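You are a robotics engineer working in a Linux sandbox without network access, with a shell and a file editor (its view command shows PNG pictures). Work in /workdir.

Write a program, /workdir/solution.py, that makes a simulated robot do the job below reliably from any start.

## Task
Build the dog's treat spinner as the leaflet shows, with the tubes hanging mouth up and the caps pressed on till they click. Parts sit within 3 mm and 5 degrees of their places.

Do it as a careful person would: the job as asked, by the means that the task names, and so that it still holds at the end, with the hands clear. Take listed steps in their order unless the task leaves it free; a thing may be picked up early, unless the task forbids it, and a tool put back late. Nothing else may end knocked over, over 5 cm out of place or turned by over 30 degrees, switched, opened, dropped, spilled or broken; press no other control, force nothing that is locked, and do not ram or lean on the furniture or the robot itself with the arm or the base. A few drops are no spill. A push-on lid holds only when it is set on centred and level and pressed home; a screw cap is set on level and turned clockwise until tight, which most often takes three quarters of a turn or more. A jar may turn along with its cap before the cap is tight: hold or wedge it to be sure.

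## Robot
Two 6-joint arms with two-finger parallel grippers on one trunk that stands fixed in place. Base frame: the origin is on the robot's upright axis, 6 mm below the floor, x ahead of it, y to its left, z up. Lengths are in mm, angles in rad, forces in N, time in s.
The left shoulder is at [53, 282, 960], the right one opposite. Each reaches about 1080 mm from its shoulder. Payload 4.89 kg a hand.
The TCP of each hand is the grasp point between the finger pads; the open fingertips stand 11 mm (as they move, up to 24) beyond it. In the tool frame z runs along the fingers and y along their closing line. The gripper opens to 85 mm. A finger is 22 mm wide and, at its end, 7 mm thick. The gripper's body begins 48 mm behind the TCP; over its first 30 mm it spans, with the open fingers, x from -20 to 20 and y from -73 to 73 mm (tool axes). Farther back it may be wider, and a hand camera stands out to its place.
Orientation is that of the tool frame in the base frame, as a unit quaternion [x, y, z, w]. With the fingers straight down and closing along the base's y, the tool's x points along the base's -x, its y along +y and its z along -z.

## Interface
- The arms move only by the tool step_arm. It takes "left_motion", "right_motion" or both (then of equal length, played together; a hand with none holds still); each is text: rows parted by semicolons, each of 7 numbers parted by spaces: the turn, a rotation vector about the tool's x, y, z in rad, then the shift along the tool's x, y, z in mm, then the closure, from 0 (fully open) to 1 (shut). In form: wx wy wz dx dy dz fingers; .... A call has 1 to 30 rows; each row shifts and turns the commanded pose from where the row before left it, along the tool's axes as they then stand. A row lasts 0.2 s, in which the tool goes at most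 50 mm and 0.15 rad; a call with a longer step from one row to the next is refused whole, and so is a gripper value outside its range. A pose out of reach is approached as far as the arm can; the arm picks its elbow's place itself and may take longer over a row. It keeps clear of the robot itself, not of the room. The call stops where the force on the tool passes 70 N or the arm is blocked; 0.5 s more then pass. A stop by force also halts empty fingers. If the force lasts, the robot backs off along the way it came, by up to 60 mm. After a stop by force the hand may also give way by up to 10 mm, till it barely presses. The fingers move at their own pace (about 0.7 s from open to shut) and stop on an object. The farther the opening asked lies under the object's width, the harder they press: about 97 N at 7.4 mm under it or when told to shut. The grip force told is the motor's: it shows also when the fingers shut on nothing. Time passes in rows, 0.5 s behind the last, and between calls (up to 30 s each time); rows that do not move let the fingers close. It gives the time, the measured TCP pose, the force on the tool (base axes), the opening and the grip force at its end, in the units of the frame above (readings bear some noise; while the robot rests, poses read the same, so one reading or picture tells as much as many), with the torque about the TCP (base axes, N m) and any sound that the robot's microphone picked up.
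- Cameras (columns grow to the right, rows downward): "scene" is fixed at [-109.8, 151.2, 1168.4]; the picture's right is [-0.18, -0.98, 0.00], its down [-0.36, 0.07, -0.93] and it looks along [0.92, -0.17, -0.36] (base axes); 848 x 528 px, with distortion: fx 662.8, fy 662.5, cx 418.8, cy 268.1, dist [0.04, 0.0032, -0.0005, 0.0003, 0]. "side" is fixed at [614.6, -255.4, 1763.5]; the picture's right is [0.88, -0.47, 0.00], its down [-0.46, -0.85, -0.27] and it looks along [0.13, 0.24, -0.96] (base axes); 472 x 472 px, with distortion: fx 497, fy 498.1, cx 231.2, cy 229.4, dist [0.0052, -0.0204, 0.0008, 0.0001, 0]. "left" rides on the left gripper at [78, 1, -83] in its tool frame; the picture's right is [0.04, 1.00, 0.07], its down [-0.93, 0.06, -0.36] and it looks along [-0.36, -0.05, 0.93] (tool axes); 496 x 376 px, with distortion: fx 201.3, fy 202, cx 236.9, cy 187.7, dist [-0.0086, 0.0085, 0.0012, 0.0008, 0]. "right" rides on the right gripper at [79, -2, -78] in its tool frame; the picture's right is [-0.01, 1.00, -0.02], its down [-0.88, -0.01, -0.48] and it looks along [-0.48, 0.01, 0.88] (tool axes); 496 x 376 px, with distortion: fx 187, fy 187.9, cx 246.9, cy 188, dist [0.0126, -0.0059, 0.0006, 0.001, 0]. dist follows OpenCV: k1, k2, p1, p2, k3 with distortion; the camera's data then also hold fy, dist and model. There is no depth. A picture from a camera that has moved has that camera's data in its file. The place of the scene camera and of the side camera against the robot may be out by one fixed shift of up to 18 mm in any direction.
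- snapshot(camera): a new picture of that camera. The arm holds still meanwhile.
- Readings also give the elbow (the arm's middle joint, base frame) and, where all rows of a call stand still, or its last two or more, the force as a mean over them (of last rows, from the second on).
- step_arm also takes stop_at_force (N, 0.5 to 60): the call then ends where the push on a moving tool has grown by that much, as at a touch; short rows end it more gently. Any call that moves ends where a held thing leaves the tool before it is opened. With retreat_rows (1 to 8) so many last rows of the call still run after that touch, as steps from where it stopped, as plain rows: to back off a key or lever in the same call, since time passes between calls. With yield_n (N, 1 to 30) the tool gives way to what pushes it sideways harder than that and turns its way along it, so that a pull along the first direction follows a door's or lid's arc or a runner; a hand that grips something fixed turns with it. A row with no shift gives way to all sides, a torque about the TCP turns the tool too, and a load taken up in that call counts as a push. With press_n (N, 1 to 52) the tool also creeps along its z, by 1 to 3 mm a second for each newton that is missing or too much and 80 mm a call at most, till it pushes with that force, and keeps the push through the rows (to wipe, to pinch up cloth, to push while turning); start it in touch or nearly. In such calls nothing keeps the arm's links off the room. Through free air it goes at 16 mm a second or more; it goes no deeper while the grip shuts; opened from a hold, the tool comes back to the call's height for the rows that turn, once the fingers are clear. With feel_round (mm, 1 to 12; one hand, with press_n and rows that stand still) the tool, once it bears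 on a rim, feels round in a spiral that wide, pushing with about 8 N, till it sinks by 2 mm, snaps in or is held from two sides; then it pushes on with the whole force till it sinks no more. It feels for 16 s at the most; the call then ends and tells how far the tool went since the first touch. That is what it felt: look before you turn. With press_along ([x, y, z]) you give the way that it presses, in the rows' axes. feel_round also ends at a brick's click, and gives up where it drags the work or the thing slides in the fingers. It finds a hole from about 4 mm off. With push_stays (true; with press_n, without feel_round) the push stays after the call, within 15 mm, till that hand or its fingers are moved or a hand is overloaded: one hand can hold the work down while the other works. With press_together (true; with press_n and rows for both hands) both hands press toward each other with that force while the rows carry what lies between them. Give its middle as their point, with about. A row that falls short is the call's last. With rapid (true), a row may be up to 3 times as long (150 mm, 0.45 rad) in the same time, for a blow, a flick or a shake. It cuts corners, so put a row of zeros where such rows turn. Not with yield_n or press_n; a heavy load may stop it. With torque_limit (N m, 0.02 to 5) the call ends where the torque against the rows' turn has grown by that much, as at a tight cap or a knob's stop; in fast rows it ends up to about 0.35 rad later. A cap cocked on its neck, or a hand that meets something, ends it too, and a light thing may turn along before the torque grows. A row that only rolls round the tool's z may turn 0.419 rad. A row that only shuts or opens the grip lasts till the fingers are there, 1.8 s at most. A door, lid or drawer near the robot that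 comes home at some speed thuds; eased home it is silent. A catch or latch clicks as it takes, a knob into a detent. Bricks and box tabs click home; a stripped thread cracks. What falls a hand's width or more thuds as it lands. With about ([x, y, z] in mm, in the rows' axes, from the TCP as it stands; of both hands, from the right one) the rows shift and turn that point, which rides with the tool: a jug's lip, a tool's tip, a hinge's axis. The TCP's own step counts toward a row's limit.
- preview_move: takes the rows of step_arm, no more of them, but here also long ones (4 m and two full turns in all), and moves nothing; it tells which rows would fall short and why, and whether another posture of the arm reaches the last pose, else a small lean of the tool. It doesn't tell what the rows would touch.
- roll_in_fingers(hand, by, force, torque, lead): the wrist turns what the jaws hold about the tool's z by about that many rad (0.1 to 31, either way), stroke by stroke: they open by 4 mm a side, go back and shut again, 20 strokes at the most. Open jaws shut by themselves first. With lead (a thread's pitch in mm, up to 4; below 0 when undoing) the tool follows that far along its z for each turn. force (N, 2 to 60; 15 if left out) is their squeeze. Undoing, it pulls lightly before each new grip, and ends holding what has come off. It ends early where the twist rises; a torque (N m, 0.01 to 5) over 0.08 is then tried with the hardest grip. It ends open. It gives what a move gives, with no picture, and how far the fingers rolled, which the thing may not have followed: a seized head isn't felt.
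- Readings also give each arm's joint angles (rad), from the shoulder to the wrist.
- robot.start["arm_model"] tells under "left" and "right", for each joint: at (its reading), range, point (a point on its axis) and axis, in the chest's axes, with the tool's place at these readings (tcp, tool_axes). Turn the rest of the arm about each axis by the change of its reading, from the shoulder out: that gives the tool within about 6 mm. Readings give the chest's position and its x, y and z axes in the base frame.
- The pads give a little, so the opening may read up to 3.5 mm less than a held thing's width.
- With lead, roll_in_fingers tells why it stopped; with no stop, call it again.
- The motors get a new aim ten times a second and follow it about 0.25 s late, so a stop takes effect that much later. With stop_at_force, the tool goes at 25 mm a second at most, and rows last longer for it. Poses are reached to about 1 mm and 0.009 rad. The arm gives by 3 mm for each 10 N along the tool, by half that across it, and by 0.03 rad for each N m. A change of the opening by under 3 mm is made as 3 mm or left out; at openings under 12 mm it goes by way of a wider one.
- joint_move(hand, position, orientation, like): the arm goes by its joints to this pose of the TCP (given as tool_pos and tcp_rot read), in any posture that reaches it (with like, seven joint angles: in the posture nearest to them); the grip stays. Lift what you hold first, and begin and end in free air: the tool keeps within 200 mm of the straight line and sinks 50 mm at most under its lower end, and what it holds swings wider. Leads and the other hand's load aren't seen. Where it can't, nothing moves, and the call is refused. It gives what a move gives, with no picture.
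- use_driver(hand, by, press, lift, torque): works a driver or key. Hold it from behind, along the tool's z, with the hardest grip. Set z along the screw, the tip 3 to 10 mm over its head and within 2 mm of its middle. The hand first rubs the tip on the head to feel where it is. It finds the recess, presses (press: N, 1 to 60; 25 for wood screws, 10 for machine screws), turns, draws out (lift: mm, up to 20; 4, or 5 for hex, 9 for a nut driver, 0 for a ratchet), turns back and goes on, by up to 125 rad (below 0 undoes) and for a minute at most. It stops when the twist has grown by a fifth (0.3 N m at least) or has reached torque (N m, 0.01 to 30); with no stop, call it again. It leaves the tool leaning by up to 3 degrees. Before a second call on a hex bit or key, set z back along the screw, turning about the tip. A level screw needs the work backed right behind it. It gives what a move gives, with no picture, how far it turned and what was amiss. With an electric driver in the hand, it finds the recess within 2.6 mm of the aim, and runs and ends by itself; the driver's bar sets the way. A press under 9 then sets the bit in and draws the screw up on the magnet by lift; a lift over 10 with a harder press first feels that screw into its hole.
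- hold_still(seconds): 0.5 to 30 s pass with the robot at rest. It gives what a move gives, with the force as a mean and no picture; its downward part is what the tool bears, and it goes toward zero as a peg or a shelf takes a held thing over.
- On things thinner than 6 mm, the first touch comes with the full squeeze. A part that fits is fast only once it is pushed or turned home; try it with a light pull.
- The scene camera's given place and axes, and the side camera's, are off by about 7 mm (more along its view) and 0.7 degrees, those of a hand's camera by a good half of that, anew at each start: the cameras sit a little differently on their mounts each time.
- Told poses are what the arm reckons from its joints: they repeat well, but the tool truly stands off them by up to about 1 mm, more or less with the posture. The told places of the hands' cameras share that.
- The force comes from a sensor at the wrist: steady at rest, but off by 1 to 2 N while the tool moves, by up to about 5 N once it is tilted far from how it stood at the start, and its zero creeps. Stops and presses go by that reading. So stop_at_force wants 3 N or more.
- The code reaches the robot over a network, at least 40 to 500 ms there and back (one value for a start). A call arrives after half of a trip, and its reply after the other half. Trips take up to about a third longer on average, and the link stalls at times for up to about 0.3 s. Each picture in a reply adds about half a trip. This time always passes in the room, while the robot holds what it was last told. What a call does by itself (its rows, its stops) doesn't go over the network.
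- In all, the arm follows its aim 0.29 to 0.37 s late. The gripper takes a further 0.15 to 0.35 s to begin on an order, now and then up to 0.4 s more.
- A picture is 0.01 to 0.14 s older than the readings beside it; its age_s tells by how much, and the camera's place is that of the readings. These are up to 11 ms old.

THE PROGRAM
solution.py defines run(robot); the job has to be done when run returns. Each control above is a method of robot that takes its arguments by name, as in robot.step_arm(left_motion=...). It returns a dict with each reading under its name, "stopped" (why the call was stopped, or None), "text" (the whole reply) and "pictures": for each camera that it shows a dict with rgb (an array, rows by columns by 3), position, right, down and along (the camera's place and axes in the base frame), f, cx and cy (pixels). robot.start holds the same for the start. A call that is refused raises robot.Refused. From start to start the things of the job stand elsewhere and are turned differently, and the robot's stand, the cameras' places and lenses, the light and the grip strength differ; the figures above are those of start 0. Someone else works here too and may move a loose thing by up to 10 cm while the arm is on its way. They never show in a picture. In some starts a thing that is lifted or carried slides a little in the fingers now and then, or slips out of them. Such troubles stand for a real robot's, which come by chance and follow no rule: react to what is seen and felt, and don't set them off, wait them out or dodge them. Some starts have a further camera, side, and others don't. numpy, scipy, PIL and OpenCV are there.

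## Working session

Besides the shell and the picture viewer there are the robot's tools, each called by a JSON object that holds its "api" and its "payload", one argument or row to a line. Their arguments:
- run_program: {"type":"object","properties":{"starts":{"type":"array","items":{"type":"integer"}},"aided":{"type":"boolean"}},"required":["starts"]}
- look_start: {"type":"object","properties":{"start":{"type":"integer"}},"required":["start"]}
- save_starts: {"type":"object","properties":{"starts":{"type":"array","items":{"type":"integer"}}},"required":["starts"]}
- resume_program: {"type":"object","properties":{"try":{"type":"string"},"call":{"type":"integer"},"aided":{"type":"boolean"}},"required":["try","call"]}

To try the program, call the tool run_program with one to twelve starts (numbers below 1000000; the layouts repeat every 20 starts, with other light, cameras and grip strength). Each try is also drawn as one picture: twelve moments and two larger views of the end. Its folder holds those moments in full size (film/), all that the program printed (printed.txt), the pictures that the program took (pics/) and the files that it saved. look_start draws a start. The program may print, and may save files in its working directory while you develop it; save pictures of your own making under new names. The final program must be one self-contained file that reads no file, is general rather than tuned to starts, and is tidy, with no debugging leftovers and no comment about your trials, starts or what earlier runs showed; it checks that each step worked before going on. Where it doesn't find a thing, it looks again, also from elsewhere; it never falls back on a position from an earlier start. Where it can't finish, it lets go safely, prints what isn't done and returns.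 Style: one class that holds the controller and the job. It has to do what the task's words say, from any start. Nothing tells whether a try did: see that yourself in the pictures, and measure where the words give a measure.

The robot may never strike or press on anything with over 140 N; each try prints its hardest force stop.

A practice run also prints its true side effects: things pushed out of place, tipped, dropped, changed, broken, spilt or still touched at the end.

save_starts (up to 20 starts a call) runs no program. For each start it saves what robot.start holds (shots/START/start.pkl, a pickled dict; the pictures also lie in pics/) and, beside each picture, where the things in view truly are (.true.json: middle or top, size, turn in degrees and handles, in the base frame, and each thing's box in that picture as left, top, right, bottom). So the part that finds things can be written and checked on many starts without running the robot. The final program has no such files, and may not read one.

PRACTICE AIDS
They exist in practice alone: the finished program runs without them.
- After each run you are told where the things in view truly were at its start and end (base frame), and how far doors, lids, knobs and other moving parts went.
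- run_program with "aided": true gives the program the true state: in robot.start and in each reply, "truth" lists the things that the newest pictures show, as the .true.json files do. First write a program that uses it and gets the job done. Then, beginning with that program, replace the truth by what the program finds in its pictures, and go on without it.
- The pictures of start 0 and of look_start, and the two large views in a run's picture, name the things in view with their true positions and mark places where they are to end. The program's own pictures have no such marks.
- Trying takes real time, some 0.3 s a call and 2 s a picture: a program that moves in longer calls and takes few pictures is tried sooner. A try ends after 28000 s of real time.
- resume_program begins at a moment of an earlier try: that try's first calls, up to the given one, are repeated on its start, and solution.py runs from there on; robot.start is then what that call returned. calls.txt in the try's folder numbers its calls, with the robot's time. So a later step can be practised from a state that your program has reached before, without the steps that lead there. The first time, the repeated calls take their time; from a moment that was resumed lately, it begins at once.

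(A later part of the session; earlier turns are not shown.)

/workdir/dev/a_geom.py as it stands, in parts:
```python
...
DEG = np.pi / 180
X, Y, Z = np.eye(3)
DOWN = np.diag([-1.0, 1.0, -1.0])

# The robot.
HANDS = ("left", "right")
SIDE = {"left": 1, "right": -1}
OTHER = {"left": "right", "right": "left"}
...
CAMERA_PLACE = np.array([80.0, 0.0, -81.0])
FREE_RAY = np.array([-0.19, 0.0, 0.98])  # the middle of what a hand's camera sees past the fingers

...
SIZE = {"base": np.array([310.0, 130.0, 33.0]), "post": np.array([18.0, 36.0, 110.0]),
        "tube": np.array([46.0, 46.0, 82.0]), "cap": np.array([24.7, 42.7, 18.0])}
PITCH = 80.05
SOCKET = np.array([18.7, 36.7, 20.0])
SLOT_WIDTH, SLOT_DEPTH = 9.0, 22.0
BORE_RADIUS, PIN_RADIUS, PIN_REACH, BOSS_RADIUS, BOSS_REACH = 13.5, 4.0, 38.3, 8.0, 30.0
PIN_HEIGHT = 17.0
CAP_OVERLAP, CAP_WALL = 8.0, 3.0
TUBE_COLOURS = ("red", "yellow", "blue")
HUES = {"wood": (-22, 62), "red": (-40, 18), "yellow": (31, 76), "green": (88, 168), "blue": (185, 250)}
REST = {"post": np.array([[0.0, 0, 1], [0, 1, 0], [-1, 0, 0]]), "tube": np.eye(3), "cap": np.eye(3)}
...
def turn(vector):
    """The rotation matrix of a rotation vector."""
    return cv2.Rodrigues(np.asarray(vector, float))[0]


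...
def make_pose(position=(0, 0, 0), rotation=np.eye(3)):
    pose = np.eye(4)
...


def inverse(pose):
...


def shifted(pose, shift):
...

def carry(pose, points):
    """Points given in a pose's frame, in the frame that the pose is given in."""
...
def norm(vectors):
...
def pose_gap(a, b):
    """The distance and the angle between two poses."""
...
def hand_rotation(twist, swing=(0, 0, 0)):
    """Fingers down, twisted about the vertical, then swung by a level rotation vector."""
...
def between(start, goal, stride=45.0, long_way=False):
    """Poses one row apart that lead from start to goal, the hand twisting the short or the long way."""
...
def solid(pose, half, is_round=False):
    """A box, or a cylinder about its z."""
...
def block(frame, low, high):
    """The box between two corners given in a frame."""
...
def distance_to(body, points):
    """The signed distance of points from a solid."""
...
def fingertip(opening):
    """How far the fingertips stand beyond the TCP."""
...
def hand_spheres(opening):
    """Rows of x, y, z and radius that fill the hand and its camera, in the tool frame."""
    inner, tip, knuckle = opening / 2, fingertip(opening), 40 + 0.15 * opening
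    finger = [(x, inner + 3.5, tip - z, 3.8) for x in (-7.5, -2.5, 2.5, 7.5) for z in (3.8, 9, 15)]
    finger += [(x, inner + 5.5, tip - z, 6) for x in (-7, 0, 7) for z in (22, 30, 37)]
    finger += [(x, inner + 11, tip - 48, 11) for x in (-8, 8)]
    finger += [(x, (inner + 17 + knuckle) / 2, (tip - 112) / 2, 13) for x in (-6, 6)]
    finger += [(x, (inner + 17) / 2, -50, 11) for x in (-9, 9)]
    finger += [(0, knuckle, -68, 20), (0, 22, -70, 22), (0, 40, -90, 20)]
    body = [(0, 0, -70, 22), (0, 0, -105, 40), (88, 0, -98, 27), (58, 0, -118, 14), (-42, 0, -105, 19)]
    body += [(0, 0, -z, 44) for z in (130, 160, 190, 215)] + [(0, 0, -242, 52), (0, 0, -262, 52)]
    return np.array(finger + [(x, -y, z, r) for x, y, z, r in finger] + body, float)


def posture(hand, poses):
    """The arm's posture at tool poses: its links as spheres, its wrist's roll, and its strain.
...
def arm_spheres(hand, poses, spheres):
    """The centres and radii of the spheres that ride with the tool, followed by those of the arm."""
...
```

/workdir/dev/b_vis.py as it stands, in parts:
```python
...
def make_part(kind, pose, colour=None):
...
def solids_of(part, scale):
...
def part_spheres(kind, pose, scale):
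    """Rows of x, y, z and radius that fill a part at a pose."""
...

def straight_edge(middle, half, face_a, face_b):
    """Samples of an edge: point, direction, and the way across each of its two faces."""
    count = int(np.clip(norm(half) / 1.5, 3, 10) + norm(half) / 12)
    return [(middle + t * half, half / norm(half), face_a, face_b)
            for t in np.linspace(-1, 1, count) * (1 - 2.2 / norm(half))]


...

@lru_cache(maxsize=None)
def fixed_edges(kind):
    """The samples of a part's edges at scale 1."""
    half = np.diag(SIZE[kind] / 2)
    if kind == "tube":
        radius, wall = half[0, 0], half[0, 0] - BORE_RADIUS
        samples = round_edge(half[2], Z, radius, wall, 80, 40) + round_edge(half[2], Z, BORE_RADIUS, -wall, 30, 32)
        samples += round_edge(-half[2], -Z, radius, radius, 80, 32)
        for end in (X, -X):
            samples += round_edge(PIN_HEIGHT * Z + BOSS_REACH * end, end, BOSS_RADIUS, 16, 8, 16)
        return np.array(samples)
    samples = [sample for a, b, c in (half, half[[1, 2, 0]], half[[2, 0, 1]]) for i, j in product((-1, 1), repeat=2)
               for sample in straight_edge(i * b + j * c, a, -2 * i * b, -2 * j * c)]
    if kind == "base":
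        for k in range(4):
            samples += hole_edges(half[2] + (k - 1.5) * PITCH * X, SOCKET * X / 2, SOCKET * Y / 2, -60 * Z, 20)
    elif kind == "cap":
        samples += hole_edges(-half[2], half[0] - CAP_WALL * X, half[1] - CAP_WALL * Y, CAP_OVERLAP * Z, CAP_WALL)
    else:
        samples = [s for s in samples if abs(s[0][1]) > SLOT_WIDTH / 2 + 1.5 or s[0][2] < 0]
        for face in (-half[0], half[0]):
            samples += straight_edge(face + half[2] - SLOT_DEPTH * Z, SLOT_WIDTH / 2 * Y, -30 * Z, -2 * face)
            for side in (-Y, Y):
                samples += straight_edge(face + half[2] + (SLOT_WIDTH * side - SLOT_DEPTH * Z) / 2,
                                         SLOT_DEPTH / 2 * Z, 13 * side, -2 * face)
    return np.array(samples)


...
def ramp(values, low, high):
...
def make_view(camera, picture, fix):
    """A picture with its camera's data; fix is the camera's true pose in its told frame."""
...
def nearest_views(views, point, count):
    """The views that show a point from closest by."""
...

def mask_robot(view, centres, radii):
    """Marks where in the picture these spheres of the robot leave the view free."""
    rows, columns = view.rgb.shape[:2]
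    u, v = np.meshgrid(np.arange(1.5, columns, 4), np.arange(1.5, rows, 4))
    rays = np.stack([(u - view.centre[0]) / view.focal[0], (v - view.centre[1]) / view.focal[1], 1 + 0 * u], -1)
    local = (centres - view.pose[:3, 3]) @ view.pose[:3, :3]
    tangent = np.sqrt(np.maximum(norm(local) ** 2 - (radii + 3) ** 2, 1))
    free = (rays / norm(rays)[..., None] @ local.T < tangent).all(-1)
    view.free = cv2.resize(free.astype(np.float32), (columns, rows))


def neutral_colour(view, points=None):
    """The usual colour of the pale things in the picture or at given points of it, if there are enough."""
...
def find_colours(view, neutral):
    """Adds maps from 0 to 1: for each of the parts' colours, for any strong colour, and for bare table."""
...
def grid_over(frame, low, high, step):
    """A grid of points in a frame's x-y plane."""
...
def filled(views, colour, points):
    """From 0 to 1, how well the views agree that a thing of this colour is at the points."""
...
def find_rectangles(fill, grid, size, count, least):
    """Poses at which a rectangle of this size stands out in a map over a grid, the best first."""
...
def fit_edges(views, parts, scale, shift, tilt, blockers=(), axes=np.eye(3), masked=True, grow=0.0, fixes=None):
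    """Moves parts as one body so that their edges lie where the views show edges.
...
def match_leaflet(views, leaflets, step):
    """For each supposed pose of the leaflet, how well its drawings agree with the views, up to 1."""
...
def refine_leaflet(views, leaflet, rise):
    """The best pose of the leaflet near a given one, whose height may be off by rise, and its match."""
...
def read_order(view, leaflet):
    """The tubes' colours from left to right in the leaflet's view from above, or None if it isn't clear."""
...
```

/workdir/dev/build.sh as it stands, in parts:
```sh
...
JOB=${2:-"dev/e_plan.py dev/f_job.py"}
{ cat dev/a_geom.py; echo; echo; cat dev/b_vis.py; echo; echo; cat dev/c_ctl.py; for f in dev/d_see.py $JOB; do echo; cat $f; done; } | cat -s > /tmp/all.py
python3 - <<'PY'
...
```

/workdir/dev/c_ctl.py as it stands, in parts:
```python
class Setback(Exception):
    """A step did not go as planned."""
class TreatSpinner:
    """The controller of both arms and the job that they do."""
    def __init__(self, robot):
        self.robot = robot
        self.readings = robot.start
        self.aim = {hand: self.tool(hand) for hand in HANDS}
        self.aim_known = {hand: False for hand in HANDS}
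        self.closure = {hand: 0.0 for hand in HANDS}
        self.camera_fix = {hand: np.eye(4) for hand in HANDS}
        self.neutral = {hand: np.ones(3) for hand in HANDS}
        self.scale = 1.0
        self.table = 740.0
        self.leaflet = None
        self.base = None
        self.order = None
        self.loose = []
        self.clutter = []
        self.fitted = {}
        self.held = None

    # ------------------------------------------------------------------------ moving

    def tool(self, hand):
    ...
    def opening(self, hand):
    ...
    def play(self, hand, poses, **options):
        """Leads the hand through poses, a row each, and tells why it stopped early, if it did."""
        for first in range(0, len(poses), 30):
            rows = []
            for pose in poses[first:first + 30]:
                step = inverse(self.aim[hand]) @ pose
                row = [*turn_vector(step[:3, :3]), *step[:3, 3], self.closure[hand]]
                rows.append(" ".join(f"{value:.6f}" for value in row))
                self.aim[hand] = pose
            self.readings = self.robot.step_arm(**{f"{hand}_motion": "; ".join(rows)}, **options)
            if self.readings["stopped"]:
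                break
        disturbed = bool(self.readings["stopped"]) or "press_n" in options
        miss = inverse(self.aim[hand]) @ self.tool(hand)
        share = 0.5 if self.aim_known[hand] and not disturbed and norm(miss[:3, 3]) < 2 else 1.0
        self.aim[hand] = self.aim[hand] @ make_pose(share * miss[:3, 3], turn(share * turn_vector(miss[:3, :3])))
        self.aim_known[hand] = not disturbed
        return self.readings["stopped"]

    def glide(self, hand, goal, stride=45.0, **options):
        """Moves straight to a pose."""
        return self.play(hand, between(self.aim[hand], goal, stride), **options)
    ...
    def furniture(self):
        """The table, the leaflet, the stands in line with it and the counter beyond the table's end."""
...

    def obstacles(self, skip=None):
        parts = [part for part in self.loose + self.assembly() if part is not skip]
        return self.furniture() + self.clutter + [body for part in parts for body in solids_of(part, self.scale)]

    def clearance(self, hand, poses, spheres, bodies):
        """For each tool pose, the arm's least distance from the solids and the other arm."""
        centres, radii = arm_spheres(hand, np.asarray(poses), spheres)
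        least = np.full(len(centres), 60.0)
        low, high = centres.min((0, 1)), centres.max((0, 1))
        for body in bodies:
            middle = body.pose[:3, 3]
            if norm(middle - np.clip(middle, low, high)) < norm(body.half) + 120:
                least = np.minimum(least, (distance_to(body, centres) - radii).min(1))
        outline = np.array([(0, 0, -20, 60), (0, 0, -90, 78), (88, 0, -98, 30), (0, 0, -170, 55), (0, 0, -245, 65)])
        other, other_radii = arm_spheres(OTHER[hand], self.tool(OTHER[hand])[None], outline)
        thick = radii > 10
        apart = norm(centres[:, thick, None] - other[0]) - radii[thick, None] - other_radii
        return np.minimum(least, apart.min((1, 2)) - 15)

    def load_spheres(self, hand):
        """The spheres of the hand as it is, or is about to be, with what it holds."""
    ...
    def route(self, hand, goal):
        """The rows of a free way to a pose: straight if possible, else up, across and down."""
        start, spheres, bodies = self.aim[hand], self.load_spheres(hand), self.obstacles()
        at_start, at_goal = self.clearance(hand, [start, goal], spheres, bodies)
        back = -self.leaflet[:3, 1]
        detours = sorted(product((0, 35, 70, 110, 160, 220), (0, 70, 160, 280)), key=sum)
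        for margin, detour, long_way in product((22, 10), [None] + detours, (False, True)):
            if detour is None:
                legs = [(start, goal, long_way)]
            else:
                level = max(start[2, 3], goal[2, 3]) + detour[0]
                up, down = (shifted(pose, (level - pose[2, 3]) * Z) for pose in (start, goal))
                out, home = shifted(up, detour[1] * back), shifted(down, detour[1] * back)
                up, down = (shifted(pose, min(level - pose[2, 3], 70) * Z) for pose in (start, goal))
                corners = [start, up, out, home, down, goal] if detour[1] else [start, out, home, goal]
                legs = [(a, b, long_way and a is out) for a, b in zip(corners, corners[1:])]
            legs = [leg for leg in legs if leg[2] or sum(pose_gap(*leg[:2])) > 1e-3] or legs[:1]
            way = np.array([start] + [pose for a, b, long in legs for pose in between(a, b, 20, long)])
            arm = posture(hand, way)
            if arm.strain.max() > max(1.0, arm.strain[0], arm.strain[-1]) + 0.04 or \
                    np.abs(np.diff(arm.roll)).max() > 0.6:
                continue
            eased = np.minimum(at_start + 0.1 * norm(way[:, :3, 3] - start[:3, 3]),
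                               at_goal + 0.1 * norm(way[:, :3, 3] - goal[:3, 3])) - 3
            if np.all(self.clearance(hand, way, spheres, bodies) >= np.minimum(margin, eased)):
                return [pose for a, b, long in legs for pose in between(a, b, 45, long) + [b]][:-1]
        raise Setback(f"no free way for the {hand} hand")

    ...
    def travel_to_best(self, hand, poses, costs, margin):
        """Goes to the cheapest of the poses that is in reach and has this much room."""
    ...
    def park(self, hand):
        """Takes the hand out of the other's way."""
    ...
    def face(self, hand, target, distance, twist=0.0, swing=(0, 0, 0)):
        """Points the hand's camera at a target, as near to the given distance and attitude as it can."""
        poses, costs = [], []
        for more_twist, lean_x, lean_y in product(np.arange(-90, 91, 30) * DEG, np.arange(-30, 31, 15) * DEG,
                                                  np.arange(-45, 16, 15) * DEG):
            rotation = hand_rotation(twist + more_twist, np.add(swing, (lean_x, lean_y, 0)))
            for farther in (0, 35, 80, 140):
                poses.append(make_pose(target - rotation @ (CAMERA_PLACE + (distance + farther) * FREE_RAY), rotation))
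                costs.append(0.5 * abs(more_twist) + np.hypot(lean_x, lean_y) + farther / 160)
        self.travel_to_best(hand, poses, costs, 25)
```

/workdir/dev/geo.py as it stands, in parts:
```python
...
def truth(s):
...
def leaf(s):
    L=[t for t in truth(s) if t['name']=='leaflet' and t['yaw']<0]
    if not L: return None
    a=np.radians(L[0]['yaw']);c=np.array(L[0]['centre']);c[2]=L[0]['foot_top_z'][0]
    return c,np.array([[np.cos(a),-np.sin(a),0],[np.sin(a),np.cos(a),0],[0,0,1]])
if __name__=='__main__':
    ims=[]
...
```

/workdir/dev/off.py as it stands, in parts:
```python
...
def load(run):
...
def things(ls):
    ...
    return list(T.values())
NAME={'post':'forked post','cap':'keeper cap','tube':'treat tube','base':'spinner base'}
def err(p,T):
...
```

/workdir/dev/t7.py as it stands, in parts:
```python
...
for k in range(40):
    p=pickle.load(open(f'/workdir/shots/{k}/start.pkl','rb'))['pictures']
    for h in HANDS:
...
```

View /tmp/s.png

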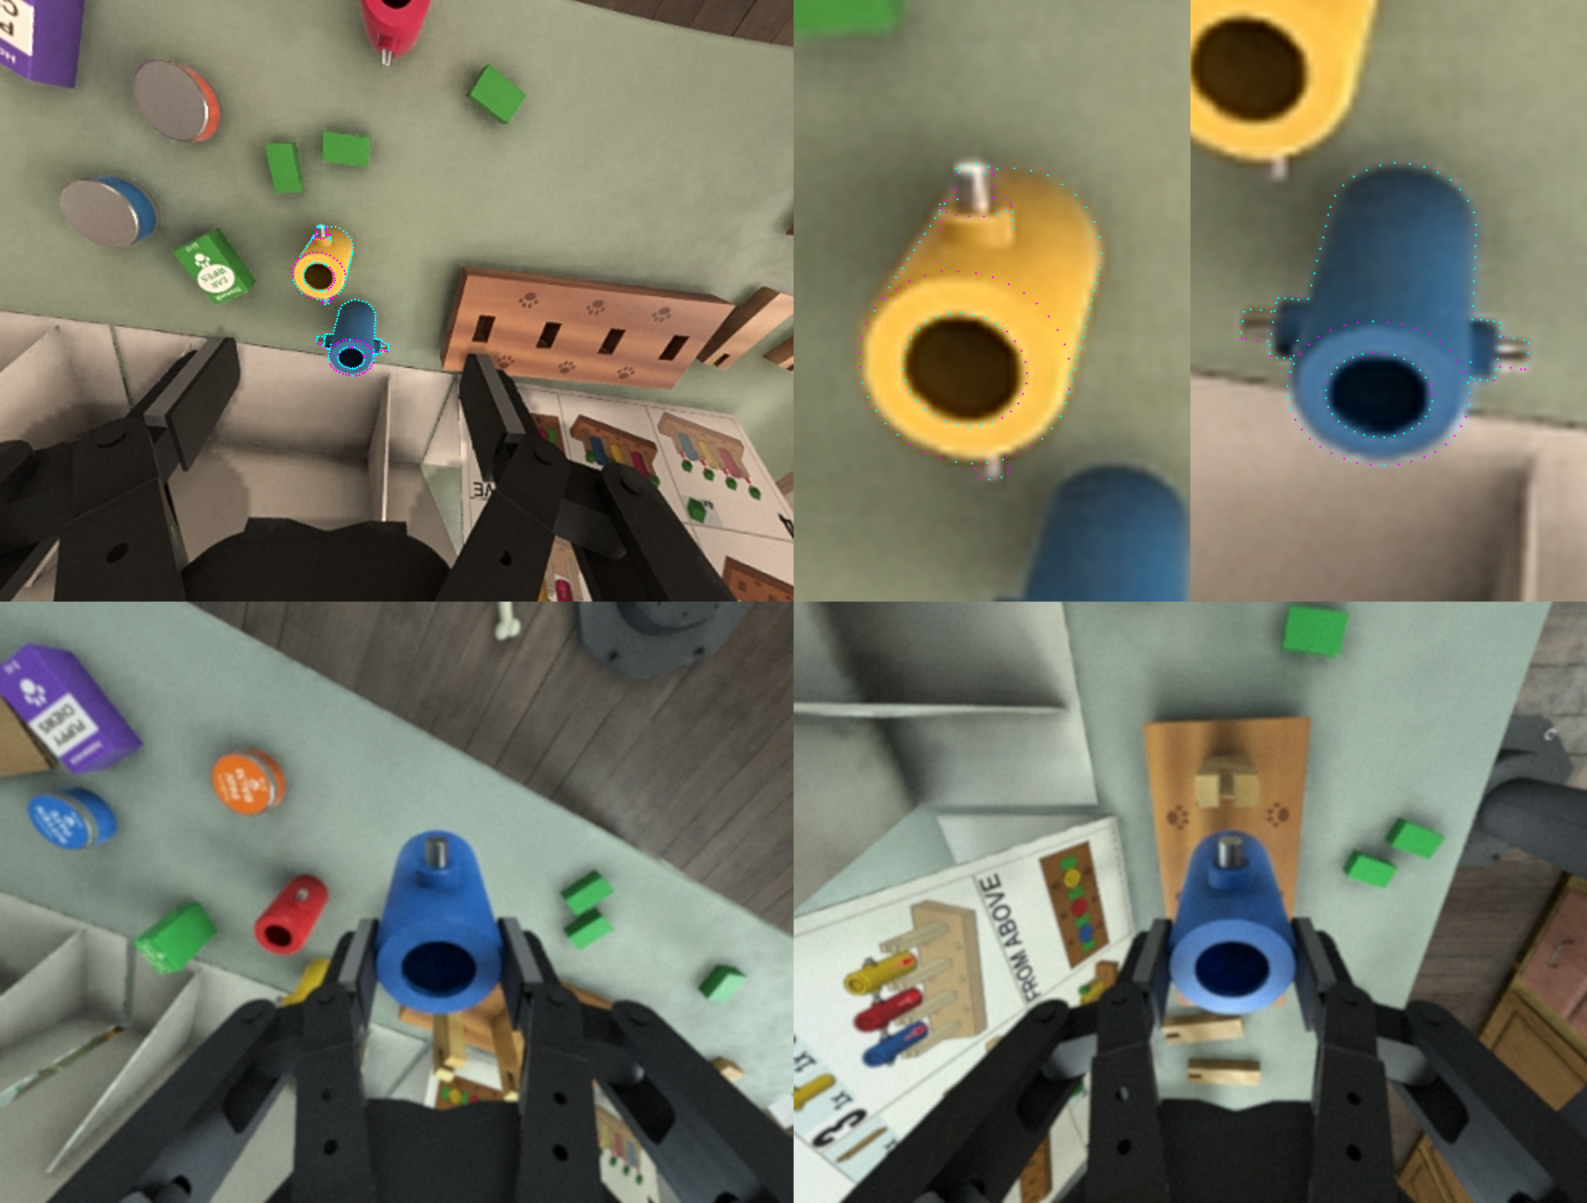

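```bash
cd /workdir/dev && python3 - <<'EOF'
s=open('a_geom.py').read()
s=s.replace("BORE_RADIUS, PIN_RADIUS, PIN_REACH, BOSS_RADIUS, BOSS_REACH = 13.5, 4.0, 38.3, 8.0, 30.0\nPIN_HEIGHT = 17.0",
"RIM_RADIUS, BORE_RADIUS = 22.0, 13.0\nPIN_HEIGHT, PIN_RADIUS, PIN_REACH, BOSS_RADIUS, BOSS_REACH = 17.0, 4.0, 38.3, 8.0, 30.0")
s=s.replace('TUBE_COLOURS =','ENTRY = {"post": SOCKET[2], "tube": SLOT_DEPTH + BOSS_RADIUS - PIN_RADIUS, "cap": CAP_OVERLAP}  # way into the seat\nTUBE_COLOURS =')
s=s.replace("    finger += [(x, inner + 5.5,","    finger += [(x, inner + 3.5, tip - 1, 1) for x in (-10.3, 10.3)]\n    finger += [(x, inner + 5.5,")
s=s.replace("FREE_RAY =","FINGER_GAP = 6.0  # between an open finger and the part\nFLIGHT_LEVEL = 145.0  # above the table; lower down the hands only move up and down\nFREE_RAY =")
open('a_geom.py','w').write(s)

s=open('b_vis.py').read()
s=s.replace("radius, wall = half[0, 0], half[0, 0] - BORE_RADIUS","radius, wall = RIM_RADIUS, RIM_RADIUS - BORE_RADIUS")
s=s.replace('''def straight_edge(''','''@lru_cache(maxsize=None)
def grips_of(kind, scale):
    """The ways to hold a part: tool poses in its frame, with the width and the drawback of each."""
    axes = {"post": ((0, 0), (90, 0.8)), "cap": ((0, 0), (90, 0.3)),
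            "tube": ((0, 0), (-14, 0.1), (14, 0.1), (-28, 0.3), (28, 0.3))}[kind]
    heights = {"post": ((38, 0), (25, 0.2), (0, 0.6), (-30, 0.8)), "tube": ((22, 0), (0, 0.8)), "cap": ((0, 0),)}[kind]
    depths = (10,) if kind == "tube" else (6, 3, 0.5, -1.5)
    poses, widths, costs = [], [], []
    for (yaw, yaw_cost), (height, height_cost), depth, angle, sign in product(axes, heights, depths,
                                                                              range(0, 360, 10), (1, -1)):
        closing = sign * turn(yaw * DEG * Z) @ Y
        approach = turn(angle * DEG * closing) @ -Z
        widths.append(SIZE[kind][0 if yaw == 90 else 1] * scale)
        poses.append(make_pose(height * scale * Z + (depth - fingertip(widths[-1])) * approach,
                               np.array([np.cross(closing, approach), closing, approach]).T))
        costs.append(yaw_cost + height_cost + 0.03 * (10 - depth))
    return Record(poses=np.array(poses), widths=np.array(widths), costs=np.array(costs))


def straight_edge(''')
open('b_vis.py','w').write(s)

s=open('c_ctl.py').read()
s=s.replace('''        self.camera_fix =''','''        self.camera_mount = {hand: None for hand in HANDS}
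        self.camera_fix =''')
s=s.replace("        self.held = None\n","        self.held = None\n        self.clicked = False\n",1)
s=s.replace('''            if self.readings["stopped"]:
                break
''','''            self.clicked |= any(word in str(self.readings.get("heard")) for word in ("snap", "click"))
            if self.readings["stopped"]:
                break
''')
s=s.replace('''        self.aim_known[hand] = not disturbed
''','''        self.aim_known[hand] = not disturbed
        if self.held and self.opening(self.held.hand) < self.held.width - 7:
            kind, self.held = self.held.part.kind, None
            raise Setback(f"a {kind} slipped out of the fingers")
''')
s=s.replace('''    def obstacles(self, skip=None):
        parts = [part for part in self.loose + self.assembly() if part is not skip]
        return self.furniture() + self.clutter + [body for part in parts for body in solids_of(part, self.scale)]
''','''    def solids(self, parts, skip=None):
        return [body for part in parts if part is not skip for body in solids_of(part, self.scale)]

    def obstacles(self):
        """What a travelling hand keeps clear of, wherever things may have been moved on the table."""
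        layer = block(self.leaflet, (-400, -480, 0), (1600, 0, FLIGHT_LEVEL - 12))
        return self.furniture() + self.clutter + [layer]
''')
s=s.replace("product((22, 10), [None]","product((11, 5), [None]")
s=s.replace("self.travel_to_best(hand, poses, costs, 25)","self.travel_to_best(hand, poses, costs, 15)")
open('c_ctl.py','w').write(s)
EOF
cat > d_see.py <<'EOF'
    # ------------------------------------------------------------------------ seeing

    def look(self, hand):
        """A new picture from a hand's camera."""
        return self.prepare(hand, self.robot.snapshot(camera=hand)["pictures"][hand])

    def prepare(self, hand, picture):
        view = make_view(hand, picture, self.camera_fix[hand])
        if self.camera_mount[hand] is None:
            self.camera_mount[hand] = inverse(self.tool(hand)) @ view.told
        view.tool = view.told @ inverse(self.camera_mount[hand])
        arms = [arm_spheres(name, self.tool(name)[None], self.load_spheres(name)) for name in HANDS]
        centres, radii = np.vstack([arm[0][0] for arm in arms]), np.hstack([arm[1] for arm in arms])
        apart = norm(centres - view.told[:3, 3]) > radii + 38
        view.robot = centres[apart], radii[apart]
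        mask_robot(view)
        neutral = neutral_colour(view, None if self.leaflet is None else self.work_area(0, 15).reshape(-1, 3))
        if neutral is not None:
            self.neutral[hand] = neutral
        find_colours(view, self.neutral[hand])
        return view

    def work_area(self, height, step):
        """A grid at a height over the part of the table that lies in front of the stands."""
        return grid_over(shifted(self.leaflet, height * Z), (-400, -485), (900, -60), step)

    def seat(self, kind, index):
        """The pose of a part in the finished spinner, counted from the left."""
        top = SIZE["base"][2] / 2 - SOCKET[2] + SIZE["post"][2]
        height = {"post": top - SIZE["post"][2] / 2, "tube": top - SLOT_DEPTH + PIN_RADIUS - PIN_HEIGHT,
                  "cap": top - CAP_OVERLAP + SIZE["cap"][2] / 2}[kind]
        along = (index - (1 if kind == "tube" else 1.5)) * PITCH
        return self.base.pose @ make_pose(self.scale * np.array([along, 0, height]))

    def seated(self, kind, index):
        return make_part(kind, self.seat(kind, index), self.order[index] if kind == "tube" else None)

    def assembly(self, without=None):
        return [self.base] + [self.seated(*place) for place in self.fitted if place != without]

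    def find_base(self, views):
        """The empty base, roughly, wherever it lies ahead of the robot."""
        grid = grid_over(make_pose((self.table + SIZE["base"][2]) * Z), (300, -700), (1300, 700), 5)
        fill = filled(views, "wood", grid)
        fits = [fit_edges(views, [make_part("base", shifted(pose, -SIZE["base"] * Z / 2))], scale,
                          (9, 9, 8), (0, 0, 2), grow=0.03, fixes=self.camera_fix)
                for scale in (0.96, 1.04) for pose in find_rectangles(fill, grid, SIZE["base"][:2] * scale, 3, 0.2)]
        best = max(fits, key=lambda fit: fit.support, default=None)
        return best if best and best.support > 0.4 else None

    def find_leaflet(self, views):
        """The leaflet, which stands somewhere behind the base and faces the robot."""
        foot = np.array([*self.base.pose[:2, 3], self.table])
        frames = [make_pose(foot, turn(yaw * DEG * Z)) for yaw in range(-150, -29, 6)]
        poses = [make_pose(spot, frame[:3, :3]) for frame in frames
                 for spot in grid_over(frame, (-400, 120), (200, 440), 12).reshape(-1, 3)]
        scores = match_leaflet(views, poses, 22)
        leaflet, match = max((refine_leaflet(views, poses[i], 4) for i in np.argsort(-scores)[:3]),
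                             key=lambda found: found[1])
        return leaflet if match > 0.5 else None

    def survey(self):
        """Finds the base and the leaflet from high above the table."""
        for x, y, lean in ((610, 0, 20), (520, 0, 12), (680, -110, 25), (680, 90, 25)):
            for hand in sorted(HANDS, key=lambda name: SIDE[name] * (self.aim[name][1, 3] - y)):
                high = shifted(self.aim[hand], max(1075 - self.aim[hand][2, 3], 0) * Z)
                goal = make_pose((x, y + 170 * SIDE[hand], 1075), hand_rotation(0, -lean * DEG * Y))
                self.play(hand, between(self.aim[hand], high) + between(high, goal))
            views = [self.look(hand) for hand in HANDS]
            found = self.find_base(views)
            if found:
                self.take_base(found)
                self.leaflet = self.find_leaflet(views)
                if self.leaflet is not None:
                    return
        raise Setback("the base and the leaflet were not found")

    def take_base(self, fit):
        self.base, self.scale = make_part("base", fit.pose), fit.scale
        self.table = fit.pose[2, 3] - SIZE["base"][2] * fit.scale / 2

    def circle_base(self, hand, count=6):
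        """Pictures of the base from several sides."""
        side, views = SIDE[hand], []
        self.park(OTHER[hand])
        for distance, twist, swing in ((290, 0, (0, -35)), (290, 0, (-35, 0)), (240, 0, (0, 0)), (230, -90, (-40, 0)),
                                       (240, -75, (0, -10)), (240, 80, (0, -10)))[:count]:
            self.face(hand, self.base.pose[:3, 3] + 16 * Z, distance, side * twist * DEG,
                      DEG * np.array([side * swing[0], swing[1], 0]))
            views.append(self.look(hand))
        return views

    def calibrate(self):
        """Measures the base, the kit's scale and the cameras' mounts, and reads the leaflet."""
        self.survey()
        views = [view for hand in HANDS for view in self.circle_base(hand)]
        for shift in (8, 4, 2):
            fit = fit_edges(views, [self.base], self.scale, [shift] * 3, (0, 0, 1), grow=0.02, fixes=self.camera_fix)
            self.take_base(fit)
            self.camera_fix = fit.fixes
            for view in views:
                view.pose = view.told @ fit.fixes[view.camera]
                mask_robot(view)
        if fit.support < 0.5 or sorted(fit.supports)[2] < 0.35:
            self.camera_fix = {hand: np.eye(4) for hand in HANDS}
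            raise Setback("the pictures of the base disagree")
        self.leaflet[2, 3] = self.table
        for _ in range(2):
            self.leaflet, _ = refine_leaflet(views, self.leaflet, 0)
        if self.base.pose[:3, 0] @ self.leaflet[:3, 0] < 0:
            self.base.pose = self.base.pose @ HALF_TURN
        orders = [order for order in (read_order(view, self.leaflet) for view in views) if order]
        if len(orders) < 2:
            raise Setback("the leaflet could not be read")
        self.order = max(orders, key=orders.count)

    def locate_base(self, views):
        """Brings the base's pose up to date; tells whether it was found."""
        blockers = self.solids(self.loose)
        fit = fit_edges(views, self.assembly(), self.scale, (2, 2, 0), (0, 0, 0.7), blockers)
        if fit.support < 0.45:
            top = self.base.pose @ make_pose(SIZE["base"] * self.scale * Z / 2)
            grid = grid_over(top, (-330, -260), (330, 260), 4)
            for pose in find_rectangles(filled(views, "any", grid), grid, SIZE["base"][:2] * self.scale, 2, 0.1):
                move = (pose if pose[:3, 0] @ top[:3, 0] > 0 else pose @ HALF_TURN) @ inverse(top)
                parts = [make_part(part.kind, move @ part.pose, part.colour) for part in self.assembly()]
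                other = fit_edges(views, parts, self.scale, (8, 8, 0), (0, 0, 3), blockers)
                fit = max(fit, other, key=lambda found: found.support)
        if fit.support > 0.36 and fit.count > 40:
            self.base.pose = fit.pose
        return self.base.pose is fit.pose

    def locate(self, part, view):
        """Brings a loose part's pose up to date."""
        fit = fit_edges([view], [part], self.scale, (2, 2, 0), (0, 0, 2.5), self.solids(self.loose + self.assembly(), part))
        if fit.support < 0.75 * SURE[part.kind] or pose_gap(fit.pose, part.pose)[0] > 6:
            raise Setback(f"a {part.kind} is no longer where it was")
        part.pose = fit.pose

    def is_seated(self, place, views):
        """Whether the views show a part in its place in the spinner."""
        part = self.seated(*place)
        fit = fit_edges(views, [part], self.scale, (1, 1, 2), (1.5, 1.5, 1.5), self.solids(self.assembly(place)))
        distance, angle = pose_gap(fit.pose, part.pose)
        return fit.support > 0.55 * SURE[part.kind] and distance < 3 and angle < 5 * DEG

    def look_over_table(self, hand, aside):
        """Pictures of the hand's half of the table."""
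        views = []
        self.park(OTHER[hand])
        for u, v in {"left": ((-260, -250), (-130, -400), (90, -320)),
                     "right": ((610, -380), (460, -240), (310, -400))}[hand]:
            self.face(hand, carry(self.leaflet, (u + aside, v + aside, 0)), 340)
            views.append(self.look(hand))
        return views

    def find_resting(self, views, kind, colour, count):
        """Up to so many parts of a kind that lie on the table the usual way."""
        size = np.abs(REST[kind] @ SIZE[kind]) * self.scale
        grid, blockers = self.work_area(size[2] - 3, 3), self.solids(self.loose + self.assembly())
        fill = filled(views, colour, grid) * np.all([distance_to(body, grid) > 2 for body in blockers], 0)
        found = []
        for top in find_rectangles(fill, grid, size[:2], count + 8, 0.2):
            middle = np.array([*top[:2, 3], self.table + size[2] / 2])
            poses = [make_pose(middle, turn(yaw * DEG * Z) @ top[:3, :3] @ REST[kind])
                     for yaw in {"post": (0, 180), "tube": range(0, 180, 20), "cap": (0,)}[kind]]
            fits = [fit_edges(nearest_views(views, middle, 4), [make_part(kind, pose, colour)], self.scale,
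                              (2.5, 2.5, 0), (0, 0, 6), blockers) for pose in poses]
            found.append(max(fits, key=lambda fit: fit.support))
        parts = []
        for fit in sorted(found, key=lambda fit: -fit.support):
            if fit.support > SURE[kind] and all(pose_gap(fit.pose, part.pose)[0] > 20 for part in parts):
                parts.append(make_part(kind, fit.pose, colour))
        return parts[:count]

    def find_clutter(self, views):
        """Boxes round the coloured things on the table that are no part of the kit."""
        known, boxes = self.solids(self.loose + self.assembly()), []
        for height in (12, 40, 70, 100):
            grid = self.work_area(height, 4)[:-10]
            unknown = np.all([distance_to(body, grid * (1, 1, 0) + body.pose[2, 3] * Z) > 9 for body in known], 0)
            labels, count = ndimage.label((filled(views, "any", grid) > 0.35) & unknown)
            for points in (grid[labels == label] for label in range(1, count + 1)):
                (x, y), size, angle = cv2.minAreaRect(points[:, :2].astype(np.float32))
                if min(size) > 10 and len(points) > 20 and carry(inverse(self.leaflet), (x, y, 0))[1] > -460:
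                    boxes.append(solid(make_pose((x, y, self.table), turn(angle * DEG * Z)),
                                       (size[0] / 2 + 2, size[1] / 2 + 2, height + 25)))
        return boxes

    def missing(self, kind, colour):
        """How many parts of a kind are neither mounted nor known to lie somewhere."""
        known = [part for part in self.loose + self.assembly() if (part.kind, part.colour) == (kind, colour)]
        return (1 if kind == "tube" else 4) - len(known)

    def scan(self, aside=0.0):
        """Finds the base, the loose parts and all else on the table anew."""
        views = [view for hand in HANDS for view in self.look_over_table(hand, aside)]
        self.loose = []
        if not self.locate_base(nearest_views(views, self.base.pose[:3, 3], 3)):
            raise Setback("the base is not to be seen")
        for kind, colour in KIT:
            if self.missing(kind, colour):
                self.loose += self.find_resting(views, kind, colour, self.missing(kind, colour))
        self.clutter = self.find_clutter(views)
EOF
cat > e_plan.py <<'EOF'
    # ------------------------------------------------------------------------ planning

    def raised(self, poses, spheres):
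        """Tool poses lifted till the spheres that ride with the tool are at flight level."""
        lowest = (poses[..., 2, :3] @ spheres[:, :3].T - spheres[:, 3]).min(-1) + poses[..., 2, 3]
        return shifted(poses, np.maximum(self.table + FLIGHT_LEVEL - lowest, 30)[..., None] * Z)

    def rate_poses(self, hand, poses, width, lift, skip=None):
        """How awkward it is to grip or let go at tool poses, and to lift from them; inf where it can't be done."""
        lean = np.arccos(np.clip(-poses[:, 2, 2], -1, 1)) / DEG
        spheres = np.vstack([hand_spheres(width + 2 * FINGER_GAP), hand_spheres(width)[:14]])
        strain = np.max([posture(hand, at).strain
                         for at in (poses, shifted(poses, lift * Z), self.raised(poses, spheres))], 0)
        costs = np.where((lean < 66) & (strain < 0.97), 0.8 * strain ** 2 + 0.5 * (lean / 45) ** 2, np.inf)
        table, *stands = self.furniture()
        for bodies, least, ample in (([table], 1.2, 2.2), (stands, 7, 22), (self.solids(self.assembly()), 1.5, 6),
                                     (self.solids(self.loose, skip), 1, 6), (self.clutter, -12, 8)):
            rest = np.isfinite(costs)
            if rest.any():
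                room = self.clearance(hand, poses[rest], spheres, bodies, other_arm=False)
                costs[rest] += np.where(room < least, np.inf, ramp(room, ample, least) * (0.5 if least > 0 else 2.5))
        return costs

    def rate_grips(self, part, pose, chosen=True):
        """For both hands and all grips, or the chosen ones, how awkward it is to hold a part at a pose."""
        grips = grips_of(part.kind, self.scale)
        poses, costs = pose @ grips.poses, np.full((2, len(grips.poses)), np.inf)
        lift = self.raised(pose, part_spheres(part.kind, np.eye(4), self.scale))[2, 3] - pose[2, 3]
        chosen = np.broadcast_to(chosen, costs.shape) & (poses[:, 2, 2] < -0.4)
        for (row, hand), width in product(enumerate(HANDS), set(grips.widths)):
            some = chosen[row] & (grips.widths == width)
            if some.any():
                costs[row, some] = grips.costs[some] / 2 + self.rate_poses(hand, poses[some], width, lift, part)
        return costs

    def rate_mounting(self, part, place):
        """The same for a part in its place in the spinner, either way round; the camera should see under it."""
        ratings = []
        for pose in (self.seat(*place), self.seat(*place) @ HALF_TURN):
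            camera_rise = (pose @ grips_of(part.kind, self.scale).poses)[:, 2, 0]
            ratings.append(self.rate_grips(part, pose) + 1.2 * np.maximum(camera_rise, 0))
        return np.minimum(*ratings)

    def free_poses(self, part):
        """Poses in which a part can be laid down on free spots of the table, the handiest first."""
        spots = grid_over(self.leaflet, (-290, -390), (430, -150), 20).reshape(-1, 3)
        bodies = self.solids(self.loose + [self.base], part) + self.clutter
        room = np.min([distance_to(body, spots + 9 * Z) for body in bodies], 0)
        room -= self.scale * {"post": 58, "tube": PIN_REACH, "cap": 25}[part.kind]
        costs = np.where(room > 8, norm(spots[:, :2] - (600, 0.4 * part.pose[1, 3])) - 4 * np.minimum(room, 35), np.inf)
        rests = [REST[part.kind]]
        if part.pose[2, 2] < -0.5 and part.kind != "post":
            rests = [turn(90 * DEG * (Y if part.kind == "cap" else X))]
        while np.isfinite(costs.min()):
            spot = spots[costs.argmin()]
            costs[norm(spots - spot) < 75] = np.inf
            yield [make_pose(spot + np.abs(rest @ SIZE[part.kind]) * self.scale * Z / 2, turn(yaw * DEG * Z) @ rest)
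                   for rest in rests for yaw in range(0, 360, 20)]

    def plan_from(self, part, costs, layover=None):
        grips, (row, index) = grips_of(part.kind, self.scale), np.unravel_index(costs.argmin(), costs.shape)
        return Record(part=part, hand=HANDS[row], grip=grips.poses[index], width=grips.widths[index],
                      cost=costs.min(), layover=layover)

    def plan(self, parts, place):
        """The best way to bring one of the parts to a place: straight, or by way of a layover on the table."""
        ratings = [(part, self.rate_grips(part, part.pose), self.rate_mounting(part, place)) for part in parts]
        best = min((self.plan_from(part, taking + mounting) for part, taking, mounting in ratings),
                   key=lambda plan: plan.cost)
        for part, taking, mounting in sorted(ratings, key=lambda rating: rating[1].min()):
            for number, poses in enumerate(self.free_poses(part)):
                if best.cost <= taking.min() + mounting.min() + 2 or (number > 1 and np.isfinite(best.cost)):
                    break
                for pose in poses:
                    there = self.rate_grips(part, pose, np.isfinite(taking) | np.isfinite(mounting))
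                    plan = self.plan_from(part, taking + there + (there + mounting).min() + 1, pose)
                    best = min(best, plan, key=lambda plan: plan.cost)
        if not np.isfinite(best.cost):
            raise Setback(f"no grip brings a {place[0]} to its place")
        return best
EOF
python3 - <<'EOF'
s=open('a_geom.py').read()
s=s.replace("DOWN = np.diag([-1.0, 1.0, -1.0])","DOWN = np.diag([-1.0, 1.0, -1.0])\nHALF_TURN = np.diag([-1.0, -1.0, 1.0, 1.0])")
s=s.replace('HUES = {','KIT = (*product(["tube"], TUBE_COLOURS), ("post", "wood"), ("cap", "green"))\nSURE = {"post": 0.45, "tube": 0.3, "cap": 0.5}  # the share of its edges that shows a part to be there\nHUES = {')
open('a_geom.py','w').write(s)
s=open('b_vis.py').read()
s=s.replace('''def mask_robot(view, centres, radii):
    """Marks where in the picture these spheres of the robot leave the view free."""
    rows, columns = view.rgb.shape[:2]''','''def mask_robot(view):
    """Marks where in the picture the robot and its load leave the view free."""
    (centres, radii), (rows, columns) = view.robot, view.rgb.shape[:2]''')
open('b_vis.py','w').write(s)
s=open('c_ctl.py').read()
s=s.replace("self.fitted = {}","self.fitted = []")
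s=s.replace("def clearance(self, hand, poses, spheres, bodies):","def clearance(self, hand, poses, spheres, bodies, other_arm=True):")
s=s.replace("        outline = np.array(","        if not other_arm:\n            return least\n        outline = np.array(")
open('c_ctl.py','w').write(s)
EOF
./build.sh none dev/e_plan.py
cat > lay.py <<'EOF'
from off import *
import geo
def layout(k):
    T=geo.truth(k)
    if k in(10,12): T=things(load(f'007_start{k}'))
    if k==12: T+=[dict(name=NAME[n],centre=c,yaw=y) for n,c,y in [('post',[600,103,747],-1),('post',[626,201,747],-8),('post',[767,108,747],-13),('post',[766,204,747],-21),('tube',[517,-346,778],176),('tube',[707,-392,778],-177),('tube',[792,-362,778],-94),('cap',[743,308,747],-72),('cap',[611,-378,747],-2),('cap',[632,-434,747],-81),('cap',[557,-254,747],-26)] if not any(norm(np.subtract(t['centre'],c))<3 for t in T)]
    s=TreatSpinner(Record(start=pickle.load(open(f'/workdir/shots/{k}/start.pkl','rb'))))
    b=[t for t in T if t['name']=='spinner base'][0];s.scale=b['size'][0]/310;s.table=b['foot_top_z'][0]
    s.base=make_part('base',make_pose((*b['centre'][:2],s.table+16.5*s.scale),turn(b['yaw']*DEG*Z)))
    lf={1:(989,161,-85),3:(1129,196,-92),10:(1005,143,-91),12:(985,-25,-96),14:(1129,129,-96),7:(1089,11,-90)}.get(k)
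    if not lf:
        l=[t for t in T if t['name']=='leaflet' and t['yaw']<0 and t['centre'][1]>-300]
        lf=(*l[0]['centre'][:2],l[0]['yaw']) if l else (b['centre'][0]+208,b['centre'][1]+115,-90)
    s.leaflet=make_pose((*lf[:2],s.table),turn(lf[2]*DEG*Z))
    if s.base.pose[:3,0]@s.leaflet[:3,0]<0: s.base.pose=s.base.pose@HALF_TURN
    col=list(TUBE_COLOURS)
    for kind in ('post','tube','cap'):
        for t in T:
            if t['name']==NAME[kind]: s.loose.append(make_part(kind,make_pose((*t['centre'][:2],s.table+abs(REST[kind]@SIZE[kind])[2]*s.scale/2),turn(t['yaw']*DEG*Z)@REST[kind]),col.pop() if kind=='tube' else None))
    s.order=list(np.random.default_rng(k).permutation(TUBE_COLOURS));return s
if __name__=='__main__':
  for k in range(20):
    s=layout(k);t=time.time();out=[]
    idx=sorted(range(4),key=lambda i:-norm(s.seat('post',i)[:2,3]-(60,420)))
    for place in [('post',i) for i in idx]+[('tube',i) for i in range(3)]+[('cap',i) for i in range(4)]:
        w=s.seated(*place);o=''
        for n in range(3):
            parts=[p for p in s.loose if (p.kind,p.colour)==(w.kind,w.colour)]
            if not parts: o='none';break
            try: p=s.plan(parts,place)
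            except Setback: o+='FAIL';break
            o+=f"{p.hand[0]}{np.degrees(np.arccos(min(1,-(p.part.pose@p.grip)[2,2]))):.0f}:{p.cost:.1f}"
            if p.layover is None: s.loose=[q for q in s.loose if q is not p.part];break
            p.part.pose=p.layover;o+='>'
        s.fitted.append(place);out.append(o)
    print(k,' '.join(out),f'{time.time()-t:.0f}s',flush=True)
EOF
python3 lay.py
```

```text
1089 dev/core.py
0 l40:1.4 r0:2.5>r40:1.4 r0:2.5>r40:1.4 r0:2.6>r40:1.4 r30:0.7 r20:0.3 r30:0.5 l0:0.4 l0:0.4 l0:0.5 r10:0.8 7s
1 l40:1.4 l30:1.6 l30:2.2 l30:2.5 r20:1.3 r0:0.0 r0:0.0 l0:0.4 l0:0.4 r0:0.4 r0:0.4 4s
2 l30:1.4 l30:1.5 l0:3.0>l40:1.3 l10:3.4>l50:1.4 r0:0.0 r0:0.0 r0:0.0 l0:0.4 r0:0.4 r0:0.4 l30:1.5 4sTraceback (most recent call last):
  File "/workdir/dev/lay.py", line 23, in <module>
    s=layout(k);t=time.time();out=[]
  File "/workdir/dev/lay.py", line 19, in layout
    if t['name']==NAME[kind]: s.loose.append(make_part(kind,make_pose((*t['centre'][:2],s.table+abs(REST[kind]@SIZE[kind])[2]*s.scale/2),turn(t['yaw']*DEG*Z)@REST[kind]),col.pop() if kind=='tube' else None))
                                                                                                                                                                          ~~~~~~~^^
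IndexError: pop from empty list
```

```bash
cd /workdir/dev && python3 - <<'EOF'
s=open('lay.py').read()
s=s.replace("    s=TreatSpinner(Record(start=pickle","    T=[t for i,t in enumerate(T) if not any(u['name']==t['name'] and norm(np.subtract(t['centre'],u['centre'])[:2])<15 for u in T[:i])]\n    s=TreatSpinner(Record(start=pickle")
s=s.replace("for k in range(20):","for k in eval(sys.argv[1]):")
open('lay.py','w').write(s)
EOF
(python3 lay.py "range(3,12)" > /tmp/a.txt 2>&1 & python3 lay.py "range(12,20)" > /tmp/b.txt 2>&1; wait; cat /tmp/a.txt /tmp/b.txt)
```

```text
3 l0:2.5>r40:1.4 l0:2.7>r40:1.6 l10:3.7>l30:2.3 FAIL r20:2.1>l30:0.7 l30:0.9 r30:0.7 l20:1.4 l30:1.7 r40:1.7 r20:1.1 5s
4 l30:1.4 l30:1.4 l0:2.5>l40:1.4 l0:2.5>l40:1.4 r20:0.5 r20:0.3 r10:0.3 l0:0.4 l0:0.4 r10:0.7 r0:0.8 4s
5 l40:1.4 l30:1.5 l0:2.5>l40:1.4 l0:2.5>l40:1.4 l40:1.1 r30:1.0 r30:0.7 l0:0.4 l0:0.6 l20:0.8 l30:1.2 3s
6 l40:1.4 l40:1.4 l0:2.5>l40:1.4 l0:2.5>l40:1.4 r10:0.0 r0:0.0 r0:0.0 l0:0.4 l0:0.4 r0:0.4 r0:0.4 5s
7 l0:2.5>r40:1.4 l0:2.5>r40:1.4 l10:3.3>l30:2.0 l20:3.5>l40:2.0 r20:0.5 r20:0.2 r10:0.0 r30:1.2 r20:0.8 r0:0.5 r0:0.4 6s
8 l40:1.4 l40:1.4 l30:1.5 l0:2.5>l40:1.4 r10:0.1 l0:0.0 r20:0.3 l0:0.4 l0:0.4 l0:0.4 r0:0.8 3s
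9 l30:1.4 l30:1.4 l0:2.5>l40:1.4 l0:2.5>l40:1.4 r0:0.0 r20:0.7 r0:0.1 l0:0.4 r0:0.4 r0:0.4 r0:0.4 5s
10 l30:1.5 l30:1.5 l0:2.5>l40:1.4 l0:2.5>l40:1.4 r20:0.3 r10:0.1 r0:0.0 l0:0.4 l0:0.4 r0:0.4 r0:0.4 4s
11 l40:1.4 l30:1.5 l0:2.4>l40:1.3 l0:2.4>l40:1.3 r20:0.4 r20:0.2 r20:0.2 l0:0.4 l0:0.4 r0:0.5 r0:0.4 4s
12 l40:1.4 l40:1.4 l0:2.5>l40:1.4 l0:2.5>l40:1.4 r0:0.0 r0:0.0 r20:1.4 l0:0.4 r0:0.4 r0:0.4 r0:0.6 5s
13 l40:1.4 l40:1.4 l30:2.1 l30:2.4 r20:0.3 r10:0.1 l0:0.0 l0:0.4 l0:0.4 l0:0.4 l10:0.5 3s
14 l30:2.5 l30:2.3 l10:2.6>l40:1.3 l10:2.7>l40:1.3 l30:0.6 l30:1.0 r30:1.0 l10:0.8 l20:1.1 l30:1.7 r30:2.1 2s
15 l40:1.4 l40:1.4 l30:1.9 l0:2.5>l40:1.4 r0:0.0 r0:0.0 r0:0.0 l0:0.4 l0:0.4 l0:0.4 r10:2.3>r0:0.4 4s
16 l30:1.4 l30:1.4 l0:2.5>l40:1.4 l10:2.6>l40:1.4 l30:0.5 r20:0.2 r10:0.1 l0:0.4 l0:0.4 r10:0.6 r0:0.4 4s
17 l30:1.4 l0:2.5>l40:1.3 l30:2.1 l0:2.5>l40:1.3 r10:0.2 r0:0.0 r10:0.5 l0:0.4 l0:0.4 l0:0.4 r0:0.4 5s
18 l40:1.3 l40:1.3 l0:2.4>l40:1.3 l0:2.5>l40:1.3 FAIL r10:0.1 r0:0.0 l0:0.4 l0:0.4 r0:0.4 r0:0.4 4s
19 l40:1.3 l30:1.5 l30:2.0 l0:2.5>l40:1.3 l10:0.0 r10:0.1 r0:0.0 l0:0.4 l0:0.4 r0:0.4 r20:2.2>r0:0.5 3s
```

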